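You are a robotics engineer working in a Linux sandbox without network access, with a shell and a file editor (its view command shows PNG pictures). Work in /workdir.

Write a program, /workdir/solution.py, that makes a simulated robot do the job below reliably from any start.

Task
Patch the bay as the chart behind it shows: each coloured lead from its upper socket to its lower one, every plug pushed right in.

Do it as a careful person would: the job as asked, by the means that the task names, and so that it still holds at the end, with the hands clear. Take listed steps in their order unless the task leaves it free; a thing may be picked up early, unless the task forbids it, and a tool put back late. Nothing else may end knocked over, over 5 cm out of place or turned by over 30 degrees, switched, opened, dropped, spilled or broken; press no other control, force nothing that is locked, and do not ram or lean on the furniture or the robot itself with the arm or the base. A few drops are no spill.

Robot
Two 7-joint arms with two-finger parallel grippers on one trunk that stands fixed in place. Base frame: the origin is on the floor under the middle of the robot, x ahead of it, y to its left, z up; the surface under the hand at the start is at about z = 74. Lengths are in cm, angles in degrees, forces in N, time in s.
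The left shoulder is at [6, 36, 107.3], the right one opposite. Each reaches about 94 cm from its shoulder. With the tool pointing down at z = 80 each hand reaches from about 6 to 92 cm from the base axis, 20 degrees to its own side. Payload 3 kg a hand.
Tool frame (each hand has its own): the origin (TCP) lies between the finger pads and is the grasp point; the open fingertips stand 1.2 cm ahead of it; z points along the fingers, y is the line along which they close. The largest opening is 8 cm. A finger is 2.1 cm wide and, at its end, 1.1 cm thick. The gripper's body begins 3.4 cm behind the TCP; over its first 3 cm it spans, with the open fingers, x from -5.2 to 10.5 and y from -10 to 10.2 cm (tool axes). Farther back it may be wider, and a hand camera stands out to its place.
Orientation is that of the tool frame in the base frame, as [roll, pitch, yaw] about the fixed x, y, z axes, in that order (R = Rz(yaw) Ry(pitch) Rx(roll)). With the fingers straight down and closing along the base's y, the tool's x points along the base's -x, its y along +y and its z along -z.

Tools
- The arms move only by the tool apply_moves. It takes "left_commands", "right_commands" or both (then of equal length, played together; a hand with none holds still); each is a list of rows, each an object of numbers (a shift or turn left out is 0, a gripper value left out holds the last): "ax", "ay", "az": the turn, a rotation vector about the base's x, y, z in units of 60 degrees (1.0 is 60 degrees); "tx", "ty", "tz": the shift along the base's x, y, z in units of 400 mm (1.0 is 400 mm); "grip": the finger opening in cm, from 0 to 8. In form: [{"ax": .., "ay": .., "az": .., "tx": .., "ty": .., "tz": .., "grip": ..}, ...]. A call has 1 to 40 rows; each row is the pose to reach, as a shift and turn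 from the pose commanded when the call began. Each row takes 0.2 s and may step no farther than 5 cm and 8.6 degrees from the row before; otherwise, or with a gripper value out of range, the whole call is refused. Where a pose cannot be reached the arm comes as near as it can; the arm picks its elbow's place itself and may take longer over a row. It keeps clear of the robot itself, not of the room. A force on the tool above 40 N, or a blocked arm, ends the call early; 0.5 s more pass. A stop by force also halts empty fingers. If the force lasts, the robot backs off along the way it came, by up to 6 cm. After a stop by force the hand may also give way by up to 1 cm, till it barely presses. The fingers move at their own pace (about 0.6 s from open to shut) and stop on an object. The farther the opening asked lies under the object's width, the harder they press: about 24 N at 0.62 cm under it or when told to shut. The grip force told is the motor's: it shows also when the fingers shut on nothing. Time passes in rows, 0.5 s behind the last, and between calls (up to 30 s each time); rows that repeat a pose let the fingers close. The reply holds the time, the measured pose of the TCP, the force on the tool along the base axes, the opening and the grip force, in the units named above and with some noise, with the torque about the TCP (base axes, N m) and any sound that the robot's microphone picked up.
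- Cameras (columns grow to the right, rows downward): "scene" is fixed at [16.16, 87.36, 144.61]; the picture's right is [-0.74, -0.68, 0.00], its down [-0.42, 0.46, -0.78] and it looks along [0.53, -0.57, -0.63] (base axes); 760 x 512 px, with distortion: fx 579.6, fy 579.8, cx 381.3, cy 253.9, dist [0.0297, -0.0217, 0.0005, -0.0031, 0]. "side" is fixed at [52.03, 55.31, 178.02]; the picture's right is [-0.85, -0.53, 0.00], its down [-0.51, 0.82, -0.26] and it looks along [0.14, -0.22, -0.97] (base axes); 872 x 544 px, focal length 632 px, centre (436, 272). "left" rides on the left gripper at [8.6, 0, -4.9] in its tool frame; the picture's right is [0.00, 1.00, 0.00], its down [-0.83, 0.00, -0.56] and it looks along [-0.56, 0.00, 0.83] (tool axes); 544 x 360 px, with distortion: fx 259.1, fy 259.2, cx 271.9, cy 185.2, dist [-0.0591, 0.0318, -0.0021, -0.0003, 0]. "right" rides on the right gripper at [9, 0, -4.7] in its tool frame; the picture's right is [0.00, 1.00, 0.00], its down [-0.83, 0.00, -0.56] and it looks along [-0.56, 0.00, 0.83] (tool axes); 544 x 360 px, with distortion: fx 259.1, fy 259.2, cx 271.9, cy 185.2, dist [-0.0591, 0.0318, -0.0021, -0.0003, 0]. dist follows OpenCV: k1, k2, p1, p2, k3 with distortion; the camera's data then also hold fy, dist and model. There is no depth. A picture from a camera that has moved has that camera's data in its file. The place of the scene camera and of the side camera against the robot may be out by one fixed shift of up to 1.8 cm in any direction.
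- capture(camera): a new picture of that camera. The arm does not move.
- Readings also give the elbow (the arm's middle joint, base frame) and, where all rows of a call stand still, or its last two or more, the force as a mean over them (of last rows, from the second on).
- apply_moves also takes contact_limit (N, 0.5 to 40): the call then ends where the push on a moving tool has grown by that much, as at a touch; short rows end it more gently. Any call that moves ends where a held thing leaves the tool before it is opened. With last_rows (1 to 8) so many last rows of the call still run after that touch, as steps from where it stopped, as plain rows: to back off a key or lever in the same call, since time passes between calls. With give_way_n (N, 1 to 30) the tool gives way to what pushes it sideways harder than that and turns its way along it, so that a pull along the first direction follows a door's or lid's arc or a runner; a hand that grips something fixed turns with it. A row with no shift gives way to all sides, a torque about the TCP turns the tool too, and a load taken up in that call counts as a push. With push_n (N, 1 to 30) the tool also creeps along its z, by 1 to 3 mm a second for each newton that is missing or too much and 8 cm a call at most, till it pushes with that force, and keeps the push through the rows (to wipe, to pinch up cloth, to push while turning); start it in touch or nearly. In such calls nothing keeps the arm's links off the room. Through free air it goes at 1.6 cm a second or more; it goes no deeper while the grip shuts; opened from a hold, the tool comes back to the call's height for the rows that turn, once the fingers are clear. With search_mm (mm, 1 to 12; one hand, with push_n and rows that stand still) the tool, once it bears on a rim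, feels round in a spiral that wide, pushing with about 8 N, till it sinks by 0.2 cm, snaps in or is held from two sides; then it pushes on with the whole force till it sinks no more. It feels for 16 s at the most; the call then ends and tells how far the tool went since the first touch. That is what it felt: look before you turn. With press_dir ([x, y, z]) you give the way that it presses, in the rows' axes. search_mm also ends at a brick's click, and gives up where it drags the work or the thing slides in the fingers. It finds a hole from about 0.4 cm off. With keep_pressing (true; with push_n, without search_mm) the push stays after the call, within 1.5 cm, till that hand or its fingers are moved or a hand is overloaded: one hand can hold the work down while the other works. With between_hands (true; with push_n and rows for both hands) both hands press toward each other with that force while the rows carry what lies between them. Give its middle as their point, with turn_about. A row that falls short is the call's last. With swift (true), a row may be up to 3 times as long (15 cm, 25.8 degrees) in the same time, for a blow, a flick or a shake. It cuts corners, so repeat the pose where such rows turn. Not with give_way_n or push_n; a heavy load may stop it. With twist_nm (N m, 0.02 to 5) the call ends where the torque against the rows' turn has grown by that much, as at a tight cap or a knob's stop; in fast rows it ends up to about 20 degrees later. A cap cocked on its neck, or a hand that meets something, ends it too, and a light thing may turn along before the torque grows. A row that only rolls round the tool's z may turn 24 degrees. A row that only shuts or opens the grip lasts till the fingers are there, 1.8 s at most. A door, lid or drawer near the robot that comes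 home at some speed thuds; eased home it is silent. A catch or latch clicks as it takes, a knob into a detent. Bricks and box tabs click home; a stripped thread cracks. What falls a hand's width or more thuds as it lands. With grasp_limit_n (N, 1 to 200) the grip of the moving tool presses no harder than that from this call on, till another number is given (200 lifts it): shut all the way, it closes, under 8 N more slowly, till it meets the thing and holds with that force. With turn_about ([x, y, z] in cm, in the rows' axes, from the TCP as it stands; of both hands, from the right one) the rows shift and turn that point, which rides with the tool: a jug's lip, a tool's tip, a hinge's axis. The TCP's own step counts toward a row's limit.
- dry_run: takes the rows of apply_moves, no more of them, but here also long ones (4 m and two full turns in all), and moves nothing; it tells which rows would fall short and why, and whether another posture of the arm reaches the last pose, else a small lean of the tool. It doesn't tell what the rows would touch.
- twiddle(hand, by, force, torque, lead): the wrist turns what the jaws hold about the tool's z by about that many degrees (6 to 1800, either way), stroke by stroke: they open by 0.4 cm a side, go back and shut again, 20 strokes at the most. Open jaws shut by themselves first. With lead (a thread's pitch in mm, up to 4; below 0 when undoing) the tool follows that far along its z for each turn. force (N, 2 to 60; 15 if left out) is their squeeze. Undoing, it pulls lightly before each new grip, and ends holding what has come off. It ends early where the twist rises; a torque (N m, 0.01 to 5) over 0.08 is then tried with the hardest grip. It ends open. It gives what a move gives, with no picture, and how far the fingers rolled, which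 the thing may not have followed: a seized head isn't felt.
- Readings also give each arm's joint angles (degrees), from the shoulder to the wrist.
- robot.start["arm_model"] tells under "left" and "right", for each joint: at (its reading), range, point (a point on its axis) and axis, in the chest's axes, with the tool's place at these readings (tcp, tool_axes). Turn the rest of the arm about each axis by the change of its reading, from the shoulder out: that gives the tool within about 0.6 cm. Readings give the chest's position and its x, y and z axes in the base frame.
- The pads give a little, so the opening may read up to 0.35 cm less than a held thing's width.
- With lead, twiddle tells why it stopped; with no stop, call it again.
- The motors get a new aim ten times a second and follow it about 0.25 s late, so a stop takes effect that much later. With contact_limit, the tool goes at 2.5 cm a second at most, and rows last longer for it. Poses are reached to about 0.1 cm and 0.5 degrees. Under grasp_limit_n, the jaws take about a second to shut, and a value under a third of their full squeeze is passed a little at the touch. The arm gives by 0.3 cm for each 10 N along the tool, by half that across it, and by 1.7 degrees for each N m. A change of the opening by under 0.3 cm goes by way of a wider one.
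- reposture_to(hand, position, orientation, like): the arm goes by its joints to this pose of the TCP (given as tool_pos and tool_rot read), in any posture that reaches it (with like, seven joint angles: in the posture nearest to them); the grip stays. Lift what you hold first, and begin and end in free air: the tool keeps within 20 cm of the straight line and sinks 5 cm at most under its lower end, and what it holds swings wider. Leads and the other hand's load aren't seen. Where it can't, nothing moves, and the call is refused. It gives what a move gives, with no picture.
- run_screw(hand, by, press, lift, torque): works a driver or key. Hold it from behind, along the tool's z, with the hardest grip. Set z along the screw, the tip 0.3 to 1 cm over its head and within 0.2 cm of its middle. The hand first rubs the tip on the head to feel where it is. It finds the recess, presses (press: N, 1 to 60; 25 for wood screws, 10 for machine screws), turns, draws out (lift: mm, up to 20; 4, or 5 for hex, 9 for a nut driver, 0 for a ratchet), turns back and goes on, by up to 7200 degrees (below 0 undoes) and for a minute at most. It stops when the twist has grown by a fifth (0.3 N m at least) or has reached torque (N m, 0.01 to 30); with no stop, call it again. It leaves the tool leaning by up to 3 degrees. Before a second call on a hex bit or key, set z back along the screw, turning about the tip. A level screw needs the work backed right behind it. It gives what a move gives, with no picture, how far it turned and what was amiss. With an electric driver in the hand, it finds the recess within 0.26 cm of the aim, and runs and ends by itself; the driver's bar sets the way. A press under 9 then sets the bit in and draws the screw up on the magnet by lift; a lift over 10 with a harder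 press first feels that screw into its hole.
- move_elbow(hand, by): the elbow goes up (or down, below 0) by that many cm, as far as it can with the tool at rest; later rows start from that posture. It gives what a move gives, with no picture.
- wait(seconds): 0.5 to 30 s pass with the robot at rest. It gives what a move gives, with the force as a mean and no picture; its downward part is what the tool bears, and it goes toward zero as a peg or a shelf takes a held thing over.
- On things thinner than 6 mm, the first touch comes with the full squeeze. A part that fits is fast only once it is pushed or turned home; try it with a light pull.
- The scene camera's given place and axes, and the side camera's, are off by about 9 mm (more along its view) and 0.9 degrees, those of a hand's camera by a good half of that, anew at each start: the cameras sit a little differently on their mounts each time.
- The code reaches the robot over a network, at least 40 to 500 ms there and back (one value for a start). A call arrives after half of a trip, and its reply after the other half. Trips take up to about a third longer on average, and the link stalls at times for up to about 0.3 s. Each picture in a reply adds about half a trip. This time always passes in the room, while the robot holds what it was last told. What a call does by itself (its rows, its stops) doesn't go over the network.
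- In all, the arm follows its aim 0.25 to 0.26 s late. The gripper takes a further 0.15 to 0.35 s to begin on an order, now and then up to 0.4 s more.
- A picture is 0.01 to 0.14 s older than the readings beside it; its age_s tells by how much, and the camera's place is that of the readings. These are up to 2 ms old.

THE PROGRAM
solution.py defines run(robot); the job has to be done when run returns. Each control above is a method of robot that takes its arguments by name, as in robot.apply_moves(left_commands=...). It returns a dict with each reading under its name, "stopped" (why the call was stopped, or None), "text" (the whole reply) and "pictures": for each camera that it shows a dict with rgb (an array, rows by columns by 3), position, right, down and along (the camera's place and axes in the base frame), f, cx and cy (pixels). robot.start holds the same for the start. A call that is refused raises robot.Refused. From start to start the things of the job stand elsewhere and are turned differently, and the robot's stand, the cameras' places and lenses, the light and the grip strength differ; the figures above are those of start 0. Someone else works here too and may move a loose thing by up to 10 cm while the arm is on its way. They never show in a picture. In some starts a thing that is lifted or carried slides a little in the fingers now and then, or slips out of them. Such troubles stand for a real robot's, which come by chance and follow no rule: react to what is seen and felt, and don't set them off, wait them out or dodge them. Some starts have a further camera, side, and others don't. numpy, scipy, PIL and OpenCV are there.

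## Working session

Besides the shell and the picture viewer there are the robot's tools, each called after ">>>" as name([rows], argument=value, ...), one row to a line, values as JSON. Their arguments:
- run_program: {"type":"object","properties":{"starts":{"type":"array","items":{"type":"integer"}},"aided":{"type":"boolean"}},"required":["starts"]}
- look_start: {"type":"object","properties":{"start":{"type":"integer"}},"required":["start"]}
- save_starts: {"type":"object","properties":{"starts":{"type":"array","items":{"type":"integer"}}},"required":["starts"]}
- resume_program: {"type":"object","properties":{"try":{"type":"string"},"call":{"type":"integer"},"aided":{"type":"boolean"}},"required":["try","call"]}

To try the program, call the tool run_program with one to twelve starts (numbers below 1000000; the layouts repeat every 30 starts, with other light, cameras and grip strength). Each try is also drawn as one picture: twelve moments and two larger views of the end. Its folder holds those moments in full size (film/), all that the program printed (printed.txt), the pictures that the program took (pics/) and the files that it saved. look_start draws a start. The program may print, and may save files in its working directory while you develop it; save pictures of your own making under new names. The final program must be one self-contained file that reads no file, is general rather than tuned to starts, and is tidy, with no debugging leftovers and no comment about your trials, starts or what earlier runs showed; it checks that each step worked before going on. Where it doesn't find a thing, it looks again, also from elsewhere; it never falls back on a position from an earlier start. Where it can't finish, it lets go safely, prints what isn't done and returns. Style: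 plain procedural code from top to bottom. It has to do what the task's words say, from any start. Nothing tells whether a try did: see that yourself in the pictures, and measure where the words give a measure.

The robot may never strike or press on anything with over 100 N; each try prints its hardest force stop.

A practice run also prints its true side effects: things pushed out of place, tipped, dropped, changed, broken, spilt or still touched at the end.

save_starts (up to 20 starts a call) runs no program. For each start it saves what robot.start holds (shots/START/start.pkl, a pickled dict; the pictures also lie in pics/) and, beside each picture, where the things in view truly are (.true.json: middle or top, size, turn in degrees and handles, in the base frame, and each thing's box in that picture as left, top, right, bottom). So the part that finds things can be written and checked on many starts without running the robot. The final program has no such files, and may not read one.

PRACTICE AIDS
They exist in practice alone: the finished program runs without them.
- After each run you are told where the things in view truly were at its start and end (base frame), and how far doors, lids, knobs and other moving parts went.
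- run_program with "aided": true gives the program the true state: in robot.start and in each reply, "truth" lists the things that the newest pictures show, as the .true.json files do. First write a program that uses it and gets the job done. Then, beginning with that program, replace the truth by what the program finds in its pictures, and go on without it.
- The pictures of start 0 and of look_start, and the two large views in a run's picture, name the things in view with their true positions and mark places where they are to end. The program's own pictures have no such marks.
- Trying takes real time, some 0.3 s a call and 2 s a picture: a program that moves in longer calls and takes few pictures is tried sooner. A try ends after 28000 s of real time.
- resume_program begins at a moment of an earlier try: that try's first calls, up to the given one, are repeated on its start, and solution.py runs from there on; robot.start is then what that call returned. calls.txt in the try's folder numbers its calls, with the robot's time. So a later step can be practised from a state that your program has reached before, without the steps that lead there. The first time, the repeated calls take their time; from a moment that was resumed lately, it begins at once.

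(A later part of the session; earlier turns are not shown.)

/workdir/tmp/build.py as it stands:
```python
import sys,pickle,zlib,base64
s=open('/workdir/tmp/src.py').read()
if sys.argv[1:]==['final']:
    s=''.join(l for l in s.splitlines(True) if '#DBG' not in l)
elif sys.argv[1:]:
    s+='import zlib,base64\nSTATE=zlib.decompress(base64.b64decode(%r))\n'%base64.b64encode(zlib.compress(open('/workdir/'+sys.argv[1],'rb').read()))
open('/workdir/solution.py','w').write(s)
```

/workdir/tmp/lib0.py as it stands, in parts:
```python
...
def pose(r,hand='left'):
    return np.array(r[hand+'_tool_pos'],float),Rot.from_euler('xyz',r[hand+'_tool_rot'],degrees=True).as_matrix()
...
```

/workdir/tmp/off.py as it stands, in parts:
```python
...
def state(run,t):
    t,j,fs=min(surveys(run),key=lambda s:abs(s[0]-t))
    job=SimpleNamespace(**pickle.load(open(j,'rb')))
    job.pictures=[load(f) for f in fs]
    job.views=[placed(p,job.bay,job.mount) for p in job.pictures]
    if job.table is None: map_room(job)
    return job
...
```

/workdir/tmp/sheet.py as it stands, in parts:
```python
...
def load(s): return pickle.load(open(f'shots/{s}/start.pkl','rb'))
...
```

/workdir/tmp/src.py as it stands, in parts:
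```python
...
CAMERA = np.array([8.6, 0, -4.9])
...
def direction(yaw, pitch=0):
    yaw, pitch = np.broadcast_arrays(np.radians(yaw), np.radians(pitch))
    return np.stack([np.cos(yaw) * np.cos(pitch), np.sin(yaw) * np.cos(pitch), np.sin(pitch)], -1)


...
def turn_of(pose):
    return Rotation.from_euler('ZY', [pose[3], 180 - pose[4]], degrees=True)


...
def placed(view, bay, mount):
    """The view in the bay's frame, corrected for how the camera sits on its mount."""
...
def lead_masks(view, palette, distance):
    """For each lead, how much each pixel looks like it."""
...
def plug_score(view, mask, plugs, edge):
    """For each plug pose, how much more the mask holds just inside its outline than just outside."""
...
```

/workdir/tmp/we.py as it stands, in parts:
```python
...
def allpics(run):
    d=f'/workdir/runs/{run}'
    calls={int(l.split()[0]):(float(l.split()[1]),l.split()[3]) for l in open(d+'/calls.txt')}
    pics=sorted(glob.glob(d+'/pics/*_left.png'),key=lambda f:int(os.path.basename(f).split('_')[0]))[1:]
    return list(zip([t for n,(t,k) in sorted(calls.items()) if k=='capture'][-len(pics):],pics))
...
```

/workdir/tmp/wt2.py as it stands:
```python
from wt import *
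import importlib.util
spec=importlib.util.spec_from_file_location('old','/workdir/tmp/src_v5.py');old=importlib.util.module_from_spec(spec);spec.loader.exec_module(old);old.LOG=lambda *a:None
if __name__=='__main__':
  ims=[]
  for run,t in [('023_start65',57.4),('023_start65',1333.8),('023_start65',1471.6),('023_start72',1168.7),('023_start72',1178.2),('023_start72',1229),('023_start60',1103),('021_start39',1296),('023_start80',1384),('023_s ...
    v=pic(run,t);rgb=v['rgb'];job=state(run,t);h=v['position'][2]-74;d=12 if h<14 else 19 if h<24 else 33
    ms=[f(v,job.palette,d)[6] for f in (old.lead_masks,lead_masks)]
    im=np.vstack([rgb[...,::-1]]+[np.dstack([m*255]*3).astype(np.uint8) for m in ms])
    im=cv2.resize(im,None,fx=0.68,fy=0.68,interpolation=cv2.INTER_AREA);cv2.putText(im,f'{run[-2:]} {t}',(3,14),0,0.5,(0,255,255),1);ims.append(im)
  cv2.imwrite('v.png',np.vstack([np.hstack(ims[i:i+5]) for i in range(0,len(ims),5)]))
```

View /workdir/tmp/v.png

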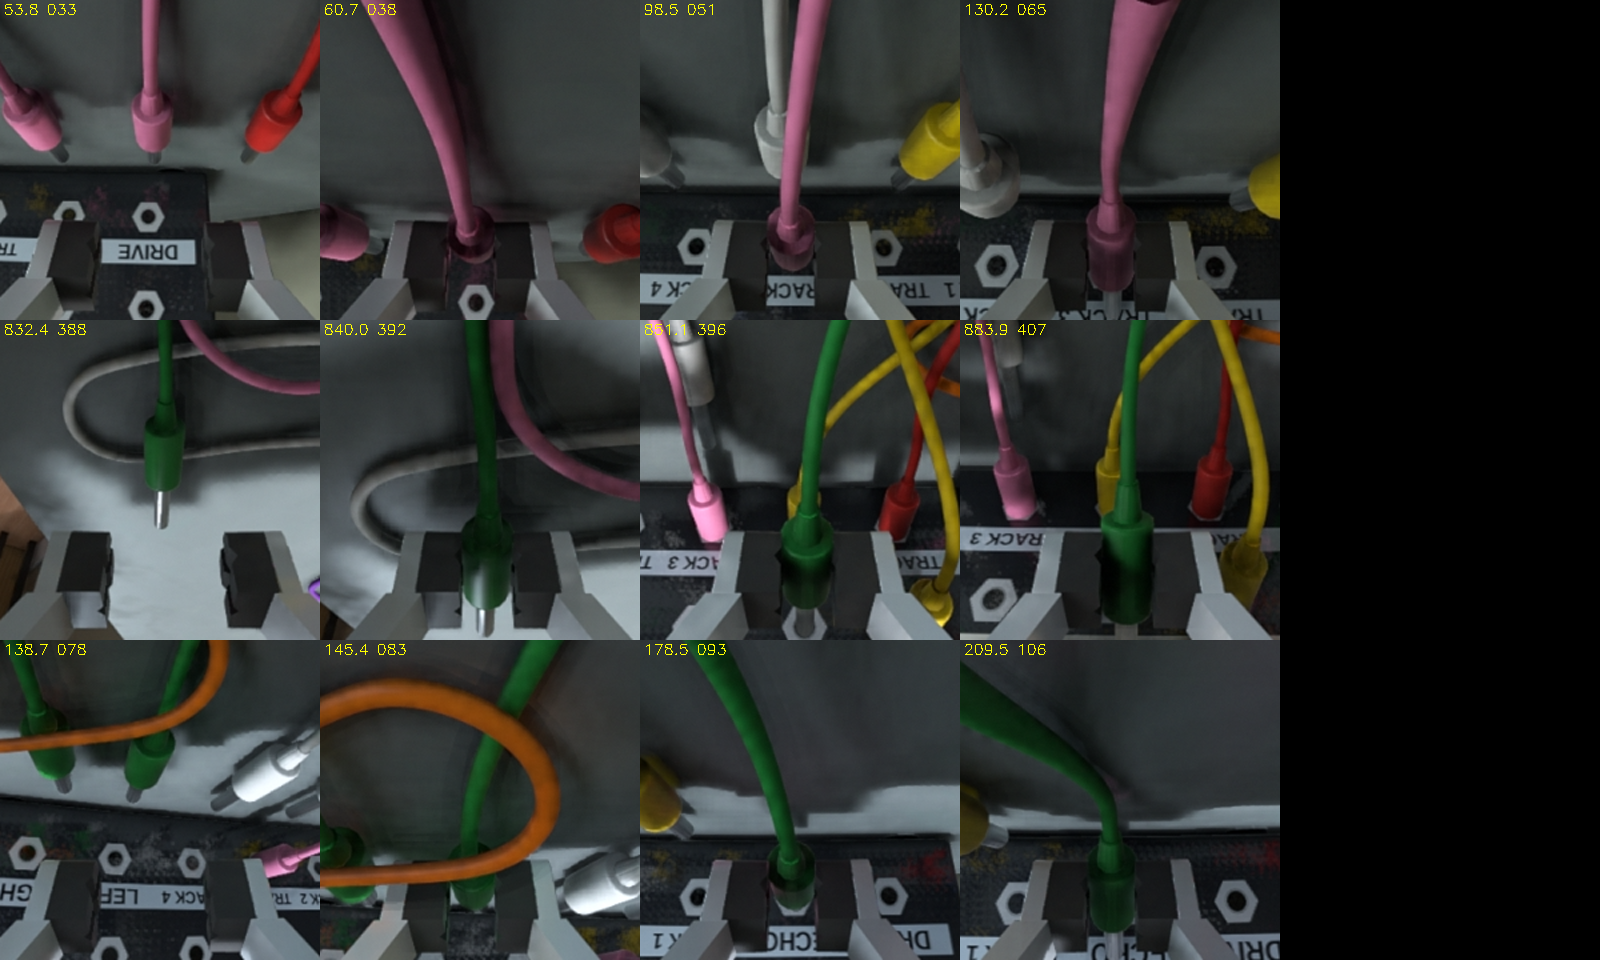

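```bash
cd /workdir/tmp; cat > hp.py <<'P'
# held pitch from the hand picture before each insertion, against the outcome
from off import *
from we import allpics
cv2.setNumThreads(1)
def held(job,view,lead,edge=0.1):
    mask=lead_masks(view,job.palette,9)[lead]
    middle=job.pose[:3]+job.turn.apply(job.hold);yaw,pitch=job.pose[3],job.pose[4]-job.lean
    ax=direction(yaw,pitch);pad=job.pose[:3]+job.turn.apply([0,0,0.7]);back=np.clip((middle-pad)@ax,-1.2,1.2);pivot=middle-back*ax
    T,Sl=np.meshgrid(np.arange(-15,25,0.5),np.arange(-0.6,0.61,0.05),indexing='ij')
    plugs=np.c_[pivot+(back+Sl.ravel())[:,None]*direction(yaw,pitch+T.ravel()),np.full(T.size,yaw),pitch+T.ravel()]
    s=plug_score(view,mask,plugs,edge).reshape(T.shape);s0=s[30,12]
    s2=ndimage.gaussian_filter(s,1)-0.1*abs(Sl)
    i=np.unravel_index(s2.argmax(),s.shape)
    return T[i],Sl[i],s[i],s0
def events(run):
    d=f'/workdir/runs/{run}';P=allpics(run);recs=[]
    with open(d+'/truth.pkl','rb') as f:
        while True:
            try: recs.append(pickle.load(f))
            except EOFError: break
    assert len(recs)==len(P)
    L=open(d+'/log.txt').read().split('\n');E=[];f=lambda l:np.array([float(x) for x in re.search(r'\[([^]]*)\]',l).group(1).split()])
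    for l in L:
        if l.startswith('STEP'): p=l.split();t,sock,lead=float(p[1]),int(p[3]),int(p[5])
        if l.startswith('  direct'): E.append(dict(t=t,socket=sock,lead=lead,direct=f(l),search=False,rocks=0))
        if 'search_mm' in l: E[-1]['search']=True
        if l.startswith('  pin ['): E[-1]['pin']=E[-1]['end']=f(l)
        if l.startswith('  rock ['): E[-1]['end']=f(l);E[-1]['rocks']+=1
    ks=[k for k,r in enumerate(recs) if r['who']=='start_pin'][::2]
    assert len(ks)==len(E)
    pal=state(run,0).palette
    for k,e in zip(ks,E):
        def mk(k):
            r=recs[k];job=SimpleNamespace(palette=pal,pose=r['pose'],turn=turn_of(r['pose']),hold=r['hold'],lean=r['lean'],bay=r['bay'],mount=r['mount'])
            v=placed(load(P[k][1]),r['bay'],r['mount']);v0=placed(load(P[k][1]),r['bay'],np.zeros(6))
            Rm=np.column_stack([v0['right'],v0['down'],v0['along']])@np.linalg.inv(np.array([[0,1,0],[-0.829,0,-0.559],[-0.559,0,0.829]]).T)
            job.turn=Rotation.from_matrix(Rm);job.pose=np.r_[v0['position']-job.turn.apply(CAMERA),r['pose'][3:]]
            return job,v,P[k][1]
        yield e,mk(k-1),mk(k)
if __name__=='__main__':
    R=[]
    for run in sys.argv[2:]:
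        for e,a,b in events(run):
            R.append(dict(e,run=run,a=held(*a[:2],e['lead']),b=held(*b[:2],e['lead']),lean=b[0].lean,files=(a[2],b[2])))
    pickle.dump(R,open(sys.argv[1],'wb'))
P
export OMP_NUM_THREADS=1 OPENBLAS_NUM_THREADS=1
(python3 hp.py w3.pkl $(ls ../runs | grep "023_\|025_start9") > we1.txt 2>&1 &) ; timeout 570 python3 hp.py w4.pkl $(ls ../runs | grep "024_\|025_start1"); while pgrep -f "hp.py w3" >/dev/null; do sleep 3; done; cat we1.txt; cat > hp2.py <<'P'
import pickle,numpy as np
np.set_printoptions(precision=2,suppress=True,linewidth=200)
R=pickle.load(open('w3.pkl','rb'))+pickle.load(open('w4.pkl','rb'));print(len(R))
for name,sel in (('clean',lambda e:e['direct'][0]>0.9 and not e['rocks']),('rock',lambda e:not e['search'] and e['rocks']),('search',lambda e:e['search'])):
  for low in (1,0):
    E=[e for e in R if sel(e) and (e['lean']>15)==low]
    A=np.array([e['a']+e['b'] for e in E]);print(name,low,len(E));print(np.percentile(A,[5,25,50,75,95],axis=0))
for e in R:
    if e['search']: print(e['run'][-3:],e['t'],'ROYGBVWP'[e['lead']],round(e['lean']),np.array(e['a'][:3]),np.array(e['b']),e['direct'][:3],e['pin'][:3],e['end'][[0,4]])
P
python3 hp2.py
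```

```text
252Traceback (most recent call last):
  File "/workdir/tmp/hp2.py", line 6, in <module>
    E=[e for e in R if sel(e) and (e['lean']>15)==low]
                       ~~~^^^
  File "/workdir/tmp/hp2.py", line 4, in <lambda>
    for name,sel in (('clean',lambda e:e['direct'][0]>0.9 and not e['rocks']),('rock',lambda e:not e['search'] and e['rocks']),('search',lambda e:e['search'])):
                                       ~^^^^^^^^^^
TypeError: tuple indices must be integers or slices, not str
```

```bash
cd /workdir/tmp; export OMP_NUM_THREADS=1 OPENBLAS_NUM_THREADS=1
(python3 hp.py w5.pkl $(ls ../runs | grep "025_start1") > we1.txt 2>&1 &) ; timeout 560 python3 hp.py w4.pkl $(ls ../runs | grep "024_"); while pgrep -f "hp.py w5" >/dev/null; do sleep 3; done; cat we1.txt; sed -i "s/^R=.*/R=sum((pickle.load(open(f'w{k}.pkl','rb')) for k in (3,4,5)),[]);print(len(R))/" hp2.py; python3 hp2.py
```

```text
580
clean 1 261
[[-10.5   -0.55   0.51   0.39 -13.5   -0.5    0.48   0.35]
 [ -7.    -0.2    0.64   0.5   -8.5   -0.05   0.64   0.47]
 [ -3.5    0.     0.73   0.56  -5.     0.     0.72   0.56]
 [ -1.5    0.     0.8    0.64  -2.     0.     0.79   0.64]
 [  4.     0.     0.88   0.75   4.5    0.     0.88   0.73]]
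clean 0 221
[[ -4.    -0.25   0.52   0.49 -13.    -0.6    0.63   0.53]
 [ -3.    -0.15   0.61   0.58  -4.    -0.25   0.7    0.63]
 [ -1.5   -0.05   0.68   0.65  -2.    -0.15   0.76   0.68]
 [  0.     0.     0.73   0.71  -1.    -0.1    0.81   0.75]
 [  3.     0.     0.79   0.77   1.5    0.     0.87   0.82]]
rock 1 18
[[-11.15  -0.16   0.58   0.37 -12.03  -0.17   0.49   0.32]
 [ -8.5    0.     0.74   0.55  -9.88   0.     0.59   0.44]
 [ -3.5    0.     0.79   0.62  -5.     0.     0.72   0.59]
 [ -3.     0.     0.84   0.74  -2.88   0.     0.75   0.6 ]
 [ -0.43   0.03   0.9    0.77   3.6    0.03   0.86   0.68]]
rock 0 48
[[-4.5  -0.28  0.47  0.37 -5.   -0.48  0.64  0.46]
 [-2.62 -0.16  0.59  0.53 -2.5  -0.3   0.68  0.61]
 [-1.   -0.1   0.63  0.59 -1.25 -0.17  0.74  0.66]
 [ 1.12  0.    0.72  0.68  1.   -0.1   0.79  0.72]
 [ 8.6   0.    0.81  0.74  4.82  0.    0.85  0.78]]
search 1 12
[[-7.72 -0.44  0.47  0.19 -8.5  -0.52  0.45  0.37]
 [-5.25 -0.01  0.55  0.43 -5.38 -0.15  0.59  0.41]
 [-4.    0.    0.69  0.5  -1.75  0.    0.64  0.45]
 [-1.75  0.    0.74  0.54  5.62  0.    0.74  0.52]
 [ 2.95  0.16  0.81  0.67  6.5   0.    0.84  0.68]]
search 0 20
[[ -5.5   -0.35   0.49   0.42 -11.2   -0.46   0.59   0.51]
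 [ -3.5   -0.19   0.56   0.51  -3.62  -0.2    0.68   0.54]
 [ -2.     0.     0.62   0.56   0.75  -0.12   0.72   0.64]
 [  1.5    0.     0.67   0.61   1.62   0.     0.77   0.69]
 [  7.13   0.13   0.77   0.74   8.03   0.11   0.81   0.73]]
t62 314.9 G 6 [7.   0.05 0.61] [8.5  0.1  0.65 0.53] [-0.2  -0.01  0.05] [ 0.53 -0.06  0.2 ] [ 1.52 -6.04]
t65 1547.1 P 6 [-5.5   0.1   0.64] [-7.5   0.1   0.79  0.66] [ 0.19 -0.02  0.06] [1.07 0.   0.26] [1.61 9.2 ]
t73 480.6 G 26 [-7.5   0.    0.84] [-8.    0.    0.83  0.48] [0.12 0.05 0.02] [ 2.22 -0.08  0.03] [ 2.22 -0.26]
t73 733.3 O 6 [-3.    0.    0.71] [ 2.   -0.15  0.81  0.72] [ 0.28  0.03 -0.15] [ 1.61  0.04 -0.25] [1.61 0.5 ]
t73 983.6 B 26 [-3.5  -0.05  0.69] [-1.   -0.1   0.65  0.63] [ 0.14 -0.09 -0.1 ] [ 1.8  -0.03 -0.  ] [1.8 0. ]
t73 1141.4 V 6 [-2.   -0.15  0.66] [-1.   -0.15  0.72  0.68] [ 0.37  0.02 -0.16] [ 1.51 -0.09 -0.22] [ 1.51 -0.1 ]
t74 821.8 G 6 [-2.    0.    0.57] [-1.   -0.05  0.7   0.69] [ 0.16 -0.02 -0.15] [ 1.71 -0.01 -0.14] [ 1.71 -0.4 ]
t75 384.8 Y 26 [ 2.5  -0.55  0.72] [ 4.   -0.45  0.82  0.72] [ 0.11  0.07 -0.05] [ 1.18 -0.08 -0.31] [ 1.49 -3.  ]
t75 1278.7 W 6 [-2.5  -0.35  0.55] [-3.5  -0.2   0.73  0.55] [ 0.08  0.03 -0.11] [ 1.98 -0.04  0.17] [1.98 0.08]
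t80 1294.1 B 6 [-4.    0.    0.77] [-6.   -0.1   0.76  0.71] [ 0.16 -0.08 -0.04] [ 1.25 -0.1   0.16] [1.49 2.4 ]
t80 1368.0 W 6 [-0.5  -0.35  0.66] [ 0.5  -0.4   0.77  0.53] [ 0.23 -0.04 -0.  ] [ 2.06 -0.02  0.23] [ 2.06 -1.74]
t81 128.9 G 26 [-6.    0.    0.69] [-2.5   0.    0.42  0.39] [-0.08  0.03 -0.03] [ 0.93 -0.19 -0.08] [ 1.52 -9.78]
t96 1097.4 W 6 [2.  0.  0.5] [ 1.   -0.1   0.72  0.7 ] [ 0.01 -0.09  0.05] [ 1.6  -0.05  0.  ] [ 1.6  -0.88]
102 135.7 O 26 [-4.    0.    0.55] [ 6.5  -0.6   0.57  0.37] [ 0.14 -0.06 -0.18] [ 1.25  0.15 -0.26] [ 1.58 -2.3 ]
102 861.9 W 26 [-4.5   0.35  0.66] [ 6.5  -0.15  0.48  0.37] [-0.12 -0.05 -0.05] [ 1.73  0.07 -0.11] [ 1.73 -1.5 ]
102 1112.7 V 26 [-8.    0.    0.69] [-8.5   0.    0.68  0.44] [-0.03  0.08  0.12] [ 1.14  0.09 -0.18] [ 1.52 -3.8 ]
108 509.7 O 26 [3.5  0.   0.53] [5.5  0.   0.63 0.45] [-0.4   0.14  0.06] [ 1.48 -0.   -0.25] [1.48 1.8 ]
108 609.4 O 6 [-5.    0.6   0.63] [-1.5   0.25  0.72  0.59] [-0.17 -0.02 -0.1 ] [ 1.57 -0.09 -0.05] [ 1.57 -1.2 ]
113 406.6 O 6 [ 9.5  -0.3   0.68] [ 8.   -0.45  0.81  0.65] [ 0.18 -0.02 -0.03] [ 1.12 -0.01 -0.58] [  1.68 -11.66]
114 1130.2 W 6 [1.5  0.   0.44] [1.   0.   0.52 0.51] [ 0.06  0.06 -0.03] [1.85 0.16 0.15] [ 1.85 -0.75]
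115 307.4 R 6 [-2.5   0.    0.75] [-4.   -0.05  0.81  0.79] [ 0.02 -0.09 -0.02] [1.63 0.1  0.06] [1.63 0.2 ]
116 653.7 G 6 [-1.    0.    0.58] [ 3.   -0.15  0.62  0.57] [ 0.17 -0.08  0.05] [ 2.08  0.03 -0.09] [ 2.08 -3.21]
t93 1320.4 V 6 [ 1.   -0.05  0.53] [ 1.5  -0.2   0.69  0.63] [ 0.17  0.03 -0.12] [ 1.45 -0.07 -0.19] [ 1.78 -3.4 ]
t97 842.9 W 26 [ 2.   -0.35  0.79] [-4.5  -0.15  0.64  0.49] [0.24 0.   0.02] [2.01 0.07 0.14] [2.01 0.  ]
103 35.8 P 26 [-4.    0.    0.78] [-4.    0.    0.86  0.64] [ 0.06  0.05 -0.03] [ 0.59 -0.1  -0.59] [0.81 5.8 ]
104 814.1 G 6 [1.5  0.   0.56] [1.   0.   0.69 0.68] [-0.14 -0.12  0.02] [0.5  0.47 0.14] [ 0.61 -6.12]
104 919.7 G 6 [-3.5   0.    0.54] [-11.     0.     0.67   0.53] [ 0.15 -0.02  0.05] [ 1.87 -0.16 -0.03] [ 1.87 -1.3 ]
110 1313.9 V 6 [-5.5   0.    0.59] [-15.    -0.6    0.82   0.7 ] [ 0.15 -0.07  0.08] [ 2.02 -0.09  0.03] [ 2.02 -0.7 ]
111 122.6 G 26 [-5.    0.    0.42] [-8.5   0.    0.71  0.41] [-0.   -0.06 -0.  ] [ 0.5  -0.51 -0.25] [0.69 6.33]
111 775.6 O 26 [-3.   0.   0.5] [6.   0.   0.59 0.46] [ 0.21 -0.03 -0.07] [ 1.13 -0.1   0.17] [1.6 9.5]
111 872.5 O 6 [ 3.5  -0.45  0.8 ] [ 3.   -0.35  0.74  0.54] [ 0.16  0.01 -0.11] [ 0.97  0.02 -0.27] [ 1.74 -9.23]
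118 1053.5 W 6 [-3.5  -0.3   0.66] [ 1.5  -0.2   0.59  0.49] [ 0.27 -0.03 -0.02] [2.09 0.04 0.22] [ 2.09 -0.27]
```

```bash
cd /workdir; python3 tmp/build.py final; python3 -m py_compile solution.py; grep -n "LOG\|DBG\|pickle\|sys\.\|open(\|truth\|spoil\|FORCE\|STATE" solution.py; wc -l solution.py; sed -n 1,42p solution.py | tail -28; python3 - <<'P'
import ast,builtins,symtable,re
s=open('/workdir/solution.py').read();t=ast.parse(s)
names=[n.id for n in ast.walk(t) if isinstance(n,ast.Name) and isinstance(n.ctx,ast.Load)]
top=symtable.symtable(s,'s','exec');g={x.get_name() for x in top.get_symbols() if x.is_assigned() or x.is_imported() or x.is_namespace()}
print('unused globals',[x for x in g if x not in names])
def walk(tb):
    for x in tb.get_symbols():
        if x.is_global() and x.get_name() not in g and not hasattr(builtins,x.get_name()): print('undefined',tb.get_name(),x.get_name())
    for c in tb.get_children(): walk(c)
walk(top)
for f in t.body:
    if isinstance(f,ast.FunctionDef):
        st={n.id for n in ast.walk(f) if isinstance(n,ast.Name) and isinstance(n.ctx,ast.Store)}|{a.arg for a in f.args.args};ld={n.id for n in ast.walk(f) if isinstance(n,ast.Name) and isinstance(n.ctx,ast.Load)}
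        if st-ld-{'_'}: print('unused local',f.name,st-ld-{'_'})
print(re.findall(r'\n{4,}',s), [l for l in s.split('\n') if l!=l.rstrip()])
P
cp solution.py keep/final_v7.py
```

```text
1253 solution.py
from scipy.optimize import least_squares, linear_sum_assignment
from scipy.sparse.csgraph import connected_components, dijkstra
from scipy.spatial.distance import cdist
from scipy.spatial.transform import Rotation

# The bay: sockets 0 to 7 are the lower row from left to right, 8 to 15 the upper row.
COLUMNS, SPACING, BAY_HALF_WIDTH, BAY_HEIGHT = 8, 4.2, 17.8, 10
SOCKETS = np.array([(0, (3.5 - column) * SPACING, z) for z in (2.8, 7.0) for column in range(COLUMNS)])

# A plug: the pin, the barrel that is held, and the thinner relief where the cable leaves.
PIN, BARREL, RELIEF, RADIUS = 3.0, 2.6, 1.0, 0.7
TIP = BARREL / 2 + PIN
LEAD = 32.5  # from the middle of one barrel to that of the other
SWEEP = 14.5  # how far to the side of its socket a half plugged lead's far plug is laid

# The hand: its camera in the tool frame, and the TCP's x where the fingertips have a plug home.
CAMERA = np.array([8.6, 0, -4.9])
PUSH_TILT, HOME = 27, -4.02

# Camera places and tilts that cover the table, and the grid on which it is mapped.
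STATIONS = [((-25, 28, 32), -6), ((-20, 14, 32), -14), ((-25, 0, 32), -6), ((-20, -14, 32), -14),
            ((-25, -28, 32), -6)]
CELL, MAP_CORNER, MAP_SHAPE = 0.25, np.array([-50, -70]), (300, 560)

UP = np.array([0, 0, 1.0])
rng = np.random.default_rng(0)


unused globals ['run']
[] []
```

>>> run_program(starts=[300,307,314,321,328,335,342,349,356,363,370,377])

```text
start 300: the program ran to its end; ended at 1455 s after 566 calls; force stops 0; side effects: none; picture: runs/026_start300/film.png
truly, at the start (base frame, cm): red patch lead middle [72.9, 61.9, 74.3]; red plug middle [82.3, 64.5, 74.7], turned -87.0 degrees; red plug middle [82.5, 60.2, 74.7], turned -87.0 degrees; orange patch lead middle [68.1, 13.4, 74.3]; orange plug middle [77.3, 16.2, 74.7], turned -86.0 degrees; orange plug middle [77.7, 11.9, 74.7], turned -86.0 degrees; yellow patch lead middle [67.1, 39.7, 74.3]; yellow plug middle [76.5, 41.8, 74.7], turned -90.0 degrees; yellow plug middle [76.5, 37.5, 74.7], turned -90.0 degrees; green patch lead middle [67.1, 22.4, 74.3]; green plug middle [76.5, 24.6, 74.7], turned -90.0 degrees; green plug middle [76.5, 20.3, 74.7], turned -90.0 degrees; blue patch lead middle [63.3, 71.3, 74.3]; blue plug middle [73.0, 71.2, 74.7], turned -104.0 degrees; blue plug middle [71.9, 67.1, 74.7], turned -104.0 degrees; purple patch lead middle [66.2, 0.5, 74.3]
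truly, at the end (base frame, cm): red patch lead middle [74.6, 45.2, 77.2]; red plug middle [82.8, 41.7, 76.8], turned -90.0 degrees; red plug middle [82.8, 50.0, 81.0], turned -90.0 degrees; orange patch lead middle [73.7, 47.7, 77.2]; orange plug middle [82.8, 50.0, 76.8], turned -90.0 degrees; orange plug middle [82.8, 45.8, 81.0], turned -90.0 degrees; yellow patch lead middle [73.6, 39.9, 77.4]; yellow plug middle [82.8, 41.6, 81.0], turned -90.0 degrees; yellow plug middle [82.8, 37.4, 76.8], turned -90.0 degrees; green patch lead middle [74.5, 43.0, 77.9]; green plug middle [82.8, 37.5, 81.0], turned -90.0 degrees; green plug middle [82.8, 45.8, 76.8], turned -90.0 degrees; blue patch lead middle [74.1, 29.1, 77.7]; blue plug middle [82.8, 33.2, 81.0], turned -90.0 degrees; blue plug middle [82.8, 29.0, 76.8], turned -90.0 degrees; purple patch lead middle [74.0, 27.0, 77.3]
The bay is patched as the chart shows.

start 307: the program ran to its end; ended at 1297 s after 545 calls; force stops 0; side effects: none; picture: runs/026_start307/film.png
truly, at the start (base frame, cm): red patch lead middle [67.0, 56.9, 74.3]; red plug middle [76.5, 59.0, 74.7], turned -90.0 degrees; red plug middle [76.5, 54.7, 74.7], turned -90.0 degrees; orange patch lead middle [75.0, 11.7, 74.3]; orange plug middle [84.4, 9.2, 74.7], turned -118.0 degrees; orange plug middle [82.3, 5.4, 74.7], turned -118.0 degrees; yellow patch lead middle [67.0, 39.7, 74.3]; yellow plug middle [76.5, 41.8, 74.7], turned -90.0 degrees; yellow plug middle [76.5, 37.5, 74.7], turned -90.0 degrees; green patch lead middle [67.2, 20.3, 74.3]; green plug middle [76.4, 23.5, 74.7], turned -84.0 degrees; green plug middle [76.8, 19.2, 74.7], turned -84.0 degrees; blue patch lead middle [68.6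, 67.5, 74.3]; blue plug middle [77.8, 70.8, 74.7], turned -83.0 degrees; blue plug middle [78.3, 66.5, 74.7], turned -83.0 degrees; purple patch lead middle [63.6, 0.1, 74.3]
truly, at the end (base frame, cm): red patch lead middle [73.8, 46.3, 77.2]; red plug middle [82.8, 50.1, 81.0], turned -90.0 degrees; red plug middle [82.8, 41.7, 76.8], turned -90.0 degrees; orange patch lead middle [74.2, 47.4, 77.1]; orange plug middle [82.8, 45.9, 81.0], turned -90.0 degrees; orange plug middle [82.8, 50.0, 76.8], turned -90.0 degrees; yellow patch lead middle [74.2, 39.8, 77.1]; yellow plug middle [82.8, 37.5, 76.8], turned -90.0 degrees; yellow plug middle [82.8, 41.6, 81.0], turned -90.0 degrees; green patch lead middle [73.8, 41.3, 77.1]; green plug middle [82.8, 45.9, 76.8], turned -90.0 degrees; green plug middle [82.8, 37.5, 81.0], turned -90.0 degrees; blue patch lead middle [74.3, 29.6, 77.4]; blue plug middle [82.8, 29.1, 76.8], turned -90.0 degrees; blue plug middle [82.8, 33.2, 81.0], turned -90.0 degrees; purple patch lead middle [74.0, 27.0, 77.3]
The bay is patched as the chart shows.

start 314: the program ran to its end; ended at 1669 s after 626 calls; force stops 0; side effects: none; picture: runs/026_start314/film.png
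truly, at the start (base frame, cm): red patch lead middle [75.3, 63.7, 74.3]; red plug middle [84.7, 65.7, 74.7], turned -91.0 degrees; red plug middle [84.7, 61.4, 74.7], turned -91.0 degrees; orange patch lead middle [67.2, 12.8, 74.4]; orange plug middle [76.4, 16.3, 74.7], turned -79.0 degrees; orange plug middle [76.7, 11.9, 74.7], turned -84.0 degrees; yellow patch lead middle [67.0, 39.7, 74.3]; yellow plug middle [76.5, 41.8, 74.7], turned -90.0 degrees; yellow plug middle [76.5, 37.5, 74.7], turned -90.0 degrees; green patch lead middle [67.0, 22.4, 74.3]; green plug middle [76.5, 24.6, 74.7], turned -90.0 degrees; green plug middle [76.5, 20.3, 74.7], turned -90.0 degrees; blue patch lead middle [65.6, 70.0, 74.3]; blue plug middle [75.2, 71.3, 74.7], turned -95.0 degrees; blue plug middle [74.8, 67.0, 74.7], turned -95.0 degrees; purple patch lead middle [74.8, 10.1, 74.9]
truly, at the end (base frame, cm): red patch lead middle [73.7, 45.8, 77.6]; red plug middle [82.8, 50.1, 81.0], turned -90.0 degrees; red plug middle [82.8, 41.6, 76.8], turned -90.0 degrees; orange patch lead middle [76.2, 45.5, 77.2]; orange plug middle [82.8, 50.1, 76.8], turned -90.0 degrees; orange plug middle [82.8, 45.9, 81.0], turned 89.0 degrees; yellow patch lead middle [74.1, 39.8, 77.0]; yellow plug middle [82.8, 37.5, 76.8], turned -91.0 degrees; yellow plug middle [82.8, 41.6, 81.0], turned -90.0 degrees; green patch lead middle [73.7, 41.4, 77.5]; green plug middle [82.8, 45.9, 76.8], turned -90.0 degrees; green plug middle [82.8, 37.5, 81.0], turned -90.0 degrees; blue patch lead middle [74.1, 30.6, 77.3]; blue plug middle [82.8, 29.1, 76.8], turned -90.0 degrees; blue plug middle [82.8, 33.2, 81.0], turned -90.0 degrees; purple patch lead middle [74.2, 28.1, 77.0]
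The bay is patched as the chart shows.

start 321: the program ran to its end; ended at 1673 s after 708 calls; force stops 0; side effects: none; picture: runs/026_start321/film.png
truly, at the start (base frame, cm): red patch lead middle [67.0, 56.9, 74.3]; red plug middle [76.5, 59.0, 74.7], turned -90.0 degrees; red plug middle [76.5, 54.7, 74.7], turned -90.0 degrees; orange patch lead middle [73.1, 19.7, 74.8]; orange plug middle [80.3, 14.6, 74.8], turned 65.0 degrees; orange plug middle [78.9, 12.3, 74.7], turned 29.0 degrees; yellow patch lead middle [67.0, 39.7, 74.3]; yellow plug middle [76.5, 41.8, 74.7], turned -90.0 degrees; yellow plug middle [76.5, 37.5, 74.7], turned -90.0 degrees; green patch lead middle [67.2, 21.3, 74.4]; green plug middle [76.5, 24.4, 74.7], turned -83.0 degrees; green plug middle [76.5, 21.2, 74.7], turned -78.0 degrees; blue patch lead middle [70.2, 63.4, 74.3]; blue plug middle [78.0, 69.2, 74.7], turned -66.0 degrees; blue plug middle [79.7, 65.3, 74.7], turned -66.0 degrees; purple patch lead middle [64.0, 7.2, 74.3]
truly, at the end (base frame, cm): red patch lead middle [73.8, 46.0, 77.3]; red plug middle [82.8, 50.1, 81.0], turned -90.0 degrees; red plug middle [82.8, 41.7, 76.8], turned -90.0 degrees; orange patch lead middle [75.0, 45.9, 77.1]; orange plug middle [82.8, 45.9, 81.0], turned 90.0 degrees; orange plug middle [82.8, 50.0, 76.8], turned 90.0 degrees; yellow patch lead middle [74.1, 39.8, 77.3]; yellow plug middle [82.8, 37.5, 76.8], turned -90.0 degrees; yellow plug middle [82.8, 41.6, 81.0], turned -90.0 degrees; green patch lead middle [74.0, 40.8, 77.1]; green plug middle [82.7, 45.9, 76.8], turned -90.0 degrees; green plug middle [82.8, 37.5, 81.0], turned -90.0 degrees; blue patch lead middle [74.0, 31.6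, 77.5]; blue plug middle [82.8, 29.1, 76.8], turned -90.0 degrees; blue plug middle [82.8, 33.2, 81.0], turned -90.0 degrees; purple patch lead middle [74.0, 27.5, 77.4]
The bay is patched as the chart shows.

start 328: the program ran to its end; ended at 1240 s after 535 calls; force stops 0; side effects: none; picture: runs/026_start328/film.png
truly, at the start (base frame, cm): red patch lead middle [67.0, 56.9, 74.3]; red plug middle [76.5, 59.0, 74.7], turned -90.0 degrees; red plug middle [76.5, 54.7, 74.7], turned -90.0 degrees; orange patch lead middle [67.0, 13.9, 74.3]; orange plug middle [76.5, 16.0, 74.7], turned -90.0 degrees; orange plug middle [76.5, 11.7, 74.7], turned -90.0 degrees; yellow patch lead middle [67.0, 39.7, 74.3]; yellow plug middle [76.5, 41.8, 74.7], turned -90.0 degrees; yellow plug middle [76.5, 37.5, 74.7], turned -90.0 degrees; green patch lead middle [67.0, 22.4, 74.3]; green plug middle [76.5, 24.6, 74.7], turned -90.0 degrees; green plug middle [76.5, 20.3, 74.7], turned -90.0 degrees; blue patch lead middle [66.2, 72.9, 74.3]; blue plug middle [75.8, 71.5, 74.7], turned -111.0 degrees; blue plug middle [74.3, 67.5, 74.7], turned -111.0 degrees; purple patch lead middle [61.1, 3.6, 74.3]
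truly, at the end (base frame, cm): red patch lead middle [74.0, 46.2, 76.7]; red plug middle [82.8, 50.1, 81.0], turned -90.0 degrees; red plug middle [82.8, 41.7, 76.8], turned -90.0 degrees; orange patch lead middle [73.8, 47.4, 77.0]; orange plug middle [82.8, 50.1, 76.8], turned -90.0 degrees; orange plug middle [82.8, 45.9, 81.0], turned -90.0 degrees; yellow patch lead middle [73.9, 40.2, 76.8]; yellow plug middle [82.8, 41.7, 81.0], turned -90.0 degrees; yellow plug middle [82.8, 37.5, 76.8], turned -90.0 degrees; green patch lead middle [74.5, 41.2, 77.3]; green plug middle [82.8, 37.5, 81.0], turned -90.0 degrees; green plug middle [82.8, 45.8, 76.8], turned -90.0 degrees; blue patch lead middle [73.9, 29.7, 77.2]; blue plug middle [82.8, 33.3, 81.0], turned -90.0 degrees; blue plug middle [82.8, 29.1, 76.8], turned -90.0 degrees; purple patch lead middle [74.1, 27.0, 77.4]
The bay is patched as the chart shows.

start 335: the program ran to its end; ended at 1358 s after 538 calls; force stops 0; side effects: none; picture: runs/026_start335/film.png
truly, at the start (base frame, cm): red patch lead middle [68.4, 57.0, 74.3]; red plug middle [77.7, 59.5, 74.7], turned -88.0 degrees; red plug middle [77.9, 55.2, 74.7], turned -88.0 degrees; orange patch lead middle [67.0, 13.9, 74.3]; orange plug middle [76.5, 16.0, 74.7], turned -90.0 degrees; orange plug middle [76.5, 11.7, 74.7], turned -90.0 degrees; yellow patch lead middle [67.0, 39.7, 74.3]; yellow plug middle [76.5, 41.8, 74.7], turned -90.0 degrees; yellow plug middle [76.5, 37.5, 74.7], turned -90.0 degrees; green patch lead middle [67.0, 22.4, 74.3]; green plug middle [76.5, 24.6, 74.7], turned -90.0 degrees; green plug middle [76.5, 20.3, 74.7], turned -90.0 degrees; blue patch lead middle [73.7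, 61.8, 74.3]; blue plug middle [81.6, 65.7, 74.7], turned -61.0 degrees; blue plug middle [83.6, 61.9, 74.7], turned -62.0 degrees; purple patch lead middle [69.4, 2.1, 74.3]
truly, at the end (base frame, cm): red patch lead middle [73.8, 46.2, 77.3]; red plug middle [82.8, 50.1, 81.0], turned -90.0 degrees; red plug middle [82.8, 41.7, 76.8], turned -90.0 degrees; orange patch lead middle [74.2, 47.5, 77.2]; orange plug middle [82.8, 45.9, 81.0], turned -90.0 degrees; orange plug middle [82.8, 50.0, 76.8], turned -90.0 degrees; yellow patch lead middle [74.1, 39.8, 77.1]; yellow plug middle [82.8, 37.5, 76.8], turned -90.0 degrees; yellow plug middle [82.8, 41.6, 81.0], turned -90.0 degrees; green patch lead middle [73.8, 41.3, 77.2]; green plug middle [82.8, 45.9, 76.8], turned -90.0 degrees; green plug middle [82.8, 37.5, 81.0], turned -90.0 degrees; blue patch lead middle [74.7, 33.2, 77.0]; blue plug middle [82.8, 29.1, 76.8], turned -90.0 degrees; blue plug middle [82.8, 33.2, 81.0], turned -90.0 degrees; purple patch lead middle [74.0, 27.4, 77.4]
The bay is patched as the chart shows.

start 342: the program ran to its end; ended at 1479 s after 572 calls; force stops 0; side effects: none; picture: runs/026_start342/film.png
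truly, at the start (base frame, cm): red patch lead middle [67.0, 56.9, 74.5]; red plug middle [76.4, 59.0, 74.7], turned -90.0 degrees; red plug middle [76.5, 54.7, 74.7], turned -90.0 degrees; orange patch lead middle [69.6, 11.5, 74.5]; orange plug middle [78.9, 14.4, 74.7], turned -84.0 degrees; orange plug middle [79.2, 9.8, 74.7], turned -89.0 degrees; yellow patch lead middle [67.0, 39.7, 74.3]; yellow plug middle [76.5, 41.8, 74.7], turned -90.0 degrees; yellow plug middle [76.5, 37.5, 74.7], turned -90.0 degrees; green patch lead middle [65.9, 22.6, 74.3]; green plug middle [75.2, 25.3, 74.7], turned -87.0 degrees; green plug middle [75.4, 21.0, 74.7], turned -87.0 degrees; blue patch lead middle [67.7, 62.9, 74.5]; blue plug middle [74.0, 70.5, 74.7], turned -51.0 degrees; blue plug middle [76.3, 66.9, 74.7], turned -53.0 degrees; purple patch lead middle [75.7, 7.0, 74.3]
truly, at the end (base frame, cm): red patch lead middle [74.0, 46.4, 76.9]; red plug middle [82.8, 50.1, 81.0], turned -90.0 degrees; red plug middle [82.8, 41.7, 76.8], turned -90.0 degrees; orange patch lead middle [73.9, 47.2, 76.9]; orange plug middle [82.8, 50.1, 76.8], turned -90.0 degrees; orange plug middle [82.8, 45.9, 81.0], turned -90.0 degrees; yellow patch lead middle [73.9, 40.3, 76.9]; yellow plug middle [82.8, 41.7, 81.0], turned -90.0 degrees; yellow plug middle [82.8, 37.5, 76.8], turned -90.0 degrees; green patch lead middle [74.5, 41.3, 77.3]; green plug middle [82.8, 37.5, 81.0], turned -90.0 degrees; green plug middle [82.8, 45.8, 76.8], turned -90.0 degrees; blue patch lead middle [74.3, 29.2, 77.2]; blue plug middle [82.8, 33.3, 81.0], turned -90.0 degrees; blue plug middle [82.8, 29.1, 76.8], turned -90.0 degrees; purple patch lead middle [73.9, 26.1, 77.2]
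The bay is patched as the chart shows.

start 349: the program ran to its end; ended at 1238 s after 545 calls; force stops 0; side effects: none; picture: runs/026_start349/film.png
truly, at the start (base frame, cm): red patch lead middle [73.8, 61.8, 74.3]; red plug middle [83.4, 63.6, 74.7], turned -112.0 degrees; red plug middle [81.8, 59.6, 74.7], turned -112.0 degrees; orange patch lead middle [69.3, 14.4, 74.3]; orange plug middle [79.0, 14.0, 74.7], turned -105.0 degrees; orange plug middle [77.9, 9.9, 74.7], turned -105.0 degrees; yellow patch lead middle [67.0, 39.7, 74.3]; yellow plug middle [76.5, 41.8, 74.7], turned -90.0 degrees; yellow plug middle [76.5, 37.5, 74.7], turned -90.0 degrees; green patch lead middle [65.8, 24.6, 74.3]; green plug middle [75.5, 25.5, 74.7], turned -97.0 degrees; green plug middle [74.9, 21.2, 74.7], turned -97.0 degrees; blue patch lead middle [64.7, 64.0, 74.3]; blue plug middle [73.6, 67.9, 74.7], turned -79.0 degrees; blue plug middle [74.4, 63.6, 74.7], turned -79.0 degrees; purple patch lead middle [66.5, 8.7, 74.3]
truly, at the end (base frame, cm): red patch lead middle [74.4, 46.0, 78.4]; red plug middle [82.8, 41.7, 76.8], turned -90.0 degrees; red plug middle [82.8, 50.1, 81.0], turned -90.0 degrees; orange patch lead middle [74.0, 47.5, 76.6]; orange plug middle [82.8, 50.1, 76.8], turned -90.0 degrees; orange plug middle [82.8, 45.9, 81.0], turned -90.0 degrees; yellow patch lead middle [73.8, 40.2, 77.1]; yellow plug middle [82.8, 41.7, 81.0], turned -90.0 degrees; yellow plug middle [82.8, 37.5, 76.8], turned -90.0 degrees; green patch lead middle [74.6, 40.7, 77.2]; green plug middle [82.8, 37.5, 81.0], turned -90.0 degrees; green plug middle [82.8, 45.8, 76.8], turned -90.0 degrees; blue patch lead middle [73.6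, 31.6, 77.7]; blue plug middle [82.8, 33.3, 81.0], turned -90.0 degrees; blue plug middle [82.8, 29.1, 76.8], turned -90.0 degrees; purple patch lead middle [74.0, 26.7, 76.7]
The bay is patched as the chart shows.

start 356: the program ran to its end; ended at 1218 s after 537 calls; force stops 0; side effects: none; picture: runs/026_start356/film.png
truly, at the start (base frame, cm): red patch lead middle [67.1, 56.8, 74.3]; red plug middle [76.5, 59.0, 74.7], turned -90.0 degrees; red plug middle [76.5, 54.7, 74.7], turned -90.0 degrees; orange patch lead middle [67.0, 13.9, 74.3]; orange plug middle [76.5, 16.0, 74.7], turned -90.0 degrees; orange plug middle [76.5, 11.7, 74.7], turned -90.0 degrees; yellow patch lead middle [67.1, 39.7, 74.3]; yellow plug middle [76.5, 41.8, 74.7], turned -90.0 degrees; yellow plug middle [76.5, 37.5, 74.7], turned -90.0 degrees; green patch lead middle [67.1, 22.4, 74.3]; green plug middle [76.5, 24.6, 74.7], turned -90.0 degrees; green plug middle [76.5, 20.3, 74.7], turned -90.0 degrees; blue patch lead middle [60.7, 71.7, 74.3]; blue plug middle [70.0, 69.0, 74.7], turned -119.0 degrees; blue plug middle [67.9, 65.3, 74.7], turned -119.0 degrees; purple patch lead middle [62.1, 0.8, 74.3]
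truly, at the end (base frame, cm): red patch lead middle [74.0, 46.3, 76.9]; red plug middle [82.8, 50.0, 81.0], turned -90.0 degrees; red plug middle [82.8, 41.6, 76.8], turned -90.0 degrees; orange patch lead middle [73.8, 47.4, 77.1]; orange plug middle [82.8, 50.0, 76.8], turned -90.0 degrees; orange plug middle [82.8, 45.8, 81.0], turned -90.0 degrees; yellow patch lead middle [73.9, 40.3, 76.9]; yellow plug middle [82.8, 41.6, 81.0], turned -90.0 degrees; yellow plug middle [82.8, 37.4, 76.8], turned -90.0 degrees; green patch lead middle [74.5, 41.0, 77.4]; green plug middle [82.8, 37.4, 81.0], turned -90.0 degrees; green plug middle [82.8, 45.8, 76.8], turned -90.0 degrees; blue patch lead middle [73.9, 29.7, 77.2]; blue plug middle [82.8, 33.2, 81.0], turned -90.0 degrees; blue plug middle [82.8, 29.0, 76.8], turned -90.0 degrees; purple patch lead middle [74.0, 27.0, 77.5]
The bay is patched as the chart shows.

start 363: the program ran to its end; ended at 1280 s after 544 calls; force stops 0; side effects: none; picture: runs/026_start363/film.png
truly, at the start (base frame, cm): red patch lead middle [67.0, 56.9, 74.3]; red plug middle [76.5, 59.0, 74.7], turned -90.0 degrees; red plug middle [76.5, 54.7, 74.7], turned -90.0 degrees; orange patch lead middle [67.0, 13.9, 74.3]; orange plug middle [76.5, 16.0, 74.7], turned -90.0 degrees; orange plug middle [76.5, 11.7, 74.7], turned -90.0 degrees; yellow patch lead middle [66.3, 40.6, 74.3]; yellow plug middle [75.9, 41.7, 74.7], turned -96.0 degrees; yellow plug middle [75.5, 37.4, 74.7], turned -96.0 degrees; green patch lead middle [67.0, 22.4, 74.3]; green plug middle [76.5, 24.6, 74.7], turned -90.0 degrees; green plug middle [76.5, 20.3, 74.7], turned -90.0 degrees; blue patch lead middle [68.6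, 62.9, 74.3]; blue plug middle [77.0, 67.7, 74.7], turned -73.0 degrees; blue plug middle [78.2, 63.6, 74.7], turned -73.0 degrees; purple patch lead middle [66.1, 5.2, 74.3]
truly, at the end (base frame, cm): red patch lead middle [74.0, 46.3, 76.7]; red plug middle [82.8, 50.1, 81.0], turned -90.0 degrees; red plug middle [82.8, 41.7, 76.8], turned -90.0 degrees; orange patch lead middle [73.8, 47.4, 77.0]; orange plug middle [82.8, 50.1, 76.8], turned -90.0 degrees; orange plug middle [82.8, 45.9, 81.0], turned -90.0 degrees; yellow patch lead middle [73.8, 40.1, 77.1]; yellow plug middle [82.8, 41.7, 81.0], turned -90.0 degrees; yellow plug middle [82.8, 37.5, 76.8], turned -90.0 degrees; green patch lead middle [74.7, 40.6, 77.2]; green plug middle [82.8, 37.5, 81.0], turned -90.0 degrees; green plug middle [82.8, 45.8, 76.8], turned -90.0 degrees; blue patch lead middle [74.0, 29.5, 77.2]; blue plug middle [82.8, 33.3, 81.0], turned -90.0 degrees; blue plug middle [82.8, 29.1, 76.8], turned -90.0 degrees; purple patch lead middle [74.1, 26.8, 77.4]
The bay is patched as the chart shows.

start 370: the program ran to its end; ended at 1286 s after 548 calls; force stops 0; side effects: none; picture: runs/026_start370/film.png
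truly, at the start (base frame, cm): red patch lead middle [67.1, 56.8, 74.3]; red plug middle [76.5, 59.0, 74.7], turned -90.0 degrees; red plug middle [76.5, 54.7, 74.7], turned -90.0 degrees; orange patch lead middle [69.1, 16.0, 74.3]; orange plug middle [78.6, 14.1, 74.7], turned -114.0 degrees; orange plug middle [76.8, 10.2, 74.7], turned -114.0 degrees; yellow patch lead middle [67.1, 39.7, 74.3]; yellow plug middle [76.5, 41.8, 74.7], turned -90.0 degrees; yellow plug middle [76.5, 37.5, 74.7], turned -90.0 degrees; green patch lead middle [67.1, 22.4, 74.3]; green plug middle [76.5, 24.6, 74.7], turned -90.0 degrees; green plug middle [76.5, 20.3, 74.7], turned -90.0 degrees; blue patch lead middle [72.5, 67.9, 74.3]; blue plug middle [81.7, 64.9, 74.7], turned -121.0 degrees; blue plug middle [79.4, 61.2, 74.7], turned -121.0 degrees; purple patch lead middle [65.0, 3.7, 74.3]
truly, at the end (base frame, cm): red patch lead middle [74.0, 46.3, 76.8]; red plug middle [82.8, 50.0, 81.0], turned -90.0 degrees; red plug middle [82.8, 41.6, 76.8], turned -90.0 degrees; orange patch lead middle [73.8, 47.5, 77.0]; orange plug middle [82.8, 50.0, 76.8], turned -90.0 degrees; orange plug middle [82.8, 45.8, 81.0], turned -90.0 degrees; yellow patch lead middle [73.9, 40.1, 76.9]; yellow plug middle [82.8, 41.6, 81.0], turned -90.0 degrees; yellow plug middle [82.8, 37.4, 76.8], turned -90.0 degrees; green patch lead middle [74.4, 41.2, 77.5]; green plug middle [82.8, 37.4, 81.0], turned -90.0 degrees; green plug middle [82.8, 45.8, 76.8], turned -90.0 degrees; blue patch lead middle [74.0, 29.6, 77.3]; blue plug middle [82.8, 33.2, 81.0], turned -90.0 degrees; blue plug middle [82.8, 29.0, 76.8], turned -90.0 degrees; purple patch lead middle [74.1, 26.8, 77.5]
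The bay is patched as the chart shows.

start 377: the program ran to its end; ended at 1778 s after 688 calls; force stops 0; side effects: none; picture: runs/026_start377/film.png
truly, at the start (base frame, cm): red patch lead middle [69.0, 56.0, 74.3]; red plug middle [77.7, 60.3, 74.7], turned -76.0 degrees; red plug middle [78.7, 56.1, 74.7], turned -76.0 degrees; orange patch lead middle [67.0, 13.9, 74.3]; orange plug middle [76.5, 16.0, 74.7], turned -90.0 degrees; orange plug middle [76.5, 11.7, 74.7], turned -90.0 degrees; yellow patch lead middle [66.5, 35.4, 74.3]; yellow plug middle [74.8, 40.3, 74.7], turned -72.0 degrees; yellow plug middle [76.1, 36.2, 74.7], turned -72.0 degrees; green patch lead middle [67.1, 22.4, 74.3]; green plug middle [76.5, 24.6, 74.7], turned -90.0 degrees; green plug middle [76.5, 20.3, 74.7], turned -90.0 degrees; blue patch lead middle [68.3, 68.8, 74.3]; blue plug middle [77.4, 72.1, 74.7], turned -83.0 degrees; blue plug middle [77.9, 67.8, 74.7], turned -83.0 degrees; purple patch lead middle [73.7, -0.1, 74.3]
truly, at the end (base frame, cm): red patch lead middle [74.5, 48.0, 77.0]; red plug middle [82.1, 42.3, 76.8], turned -94.0 degrees; red plug middle [82.6, 50.7, 81.0], turned -93.0 degrees; orange patch lead middle [73.5, 48.7, 77.0]; orange plug middle [82.6, 50.7, 76.8], turned -94.0 degrees; orange plug middle [82.4, 46.5, 81.0], turned -94.0 degrees; yellow patch lead middle [73.1, 41.3, 76.9]; yellow plug middle [82.1, 42.3, 81.0], turned -94.0 degrees; yellow plug middle [81.9, 38.1, 76.8], turned -94.0 degrees; green patch lead middle [73.8, 42.3, 77.2]; green plug middle [81.9, 38.1, 81.0], turned -94.0 degrees; green plug middle [82.4, 46.5, 76.8], turned -93.0 degrees; blue patch lead middle [73.2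, 30.7, 77.4]; blue plug middle [81.4, 29.8, 76.8], turned -94.0 degrees; blue plug middle [81.6, 33.9, 81.0], turned -93.0 degrees; purple patch lead middle [72.6, 28.6, 77.3]
The bay is patched as the chart shows.
```

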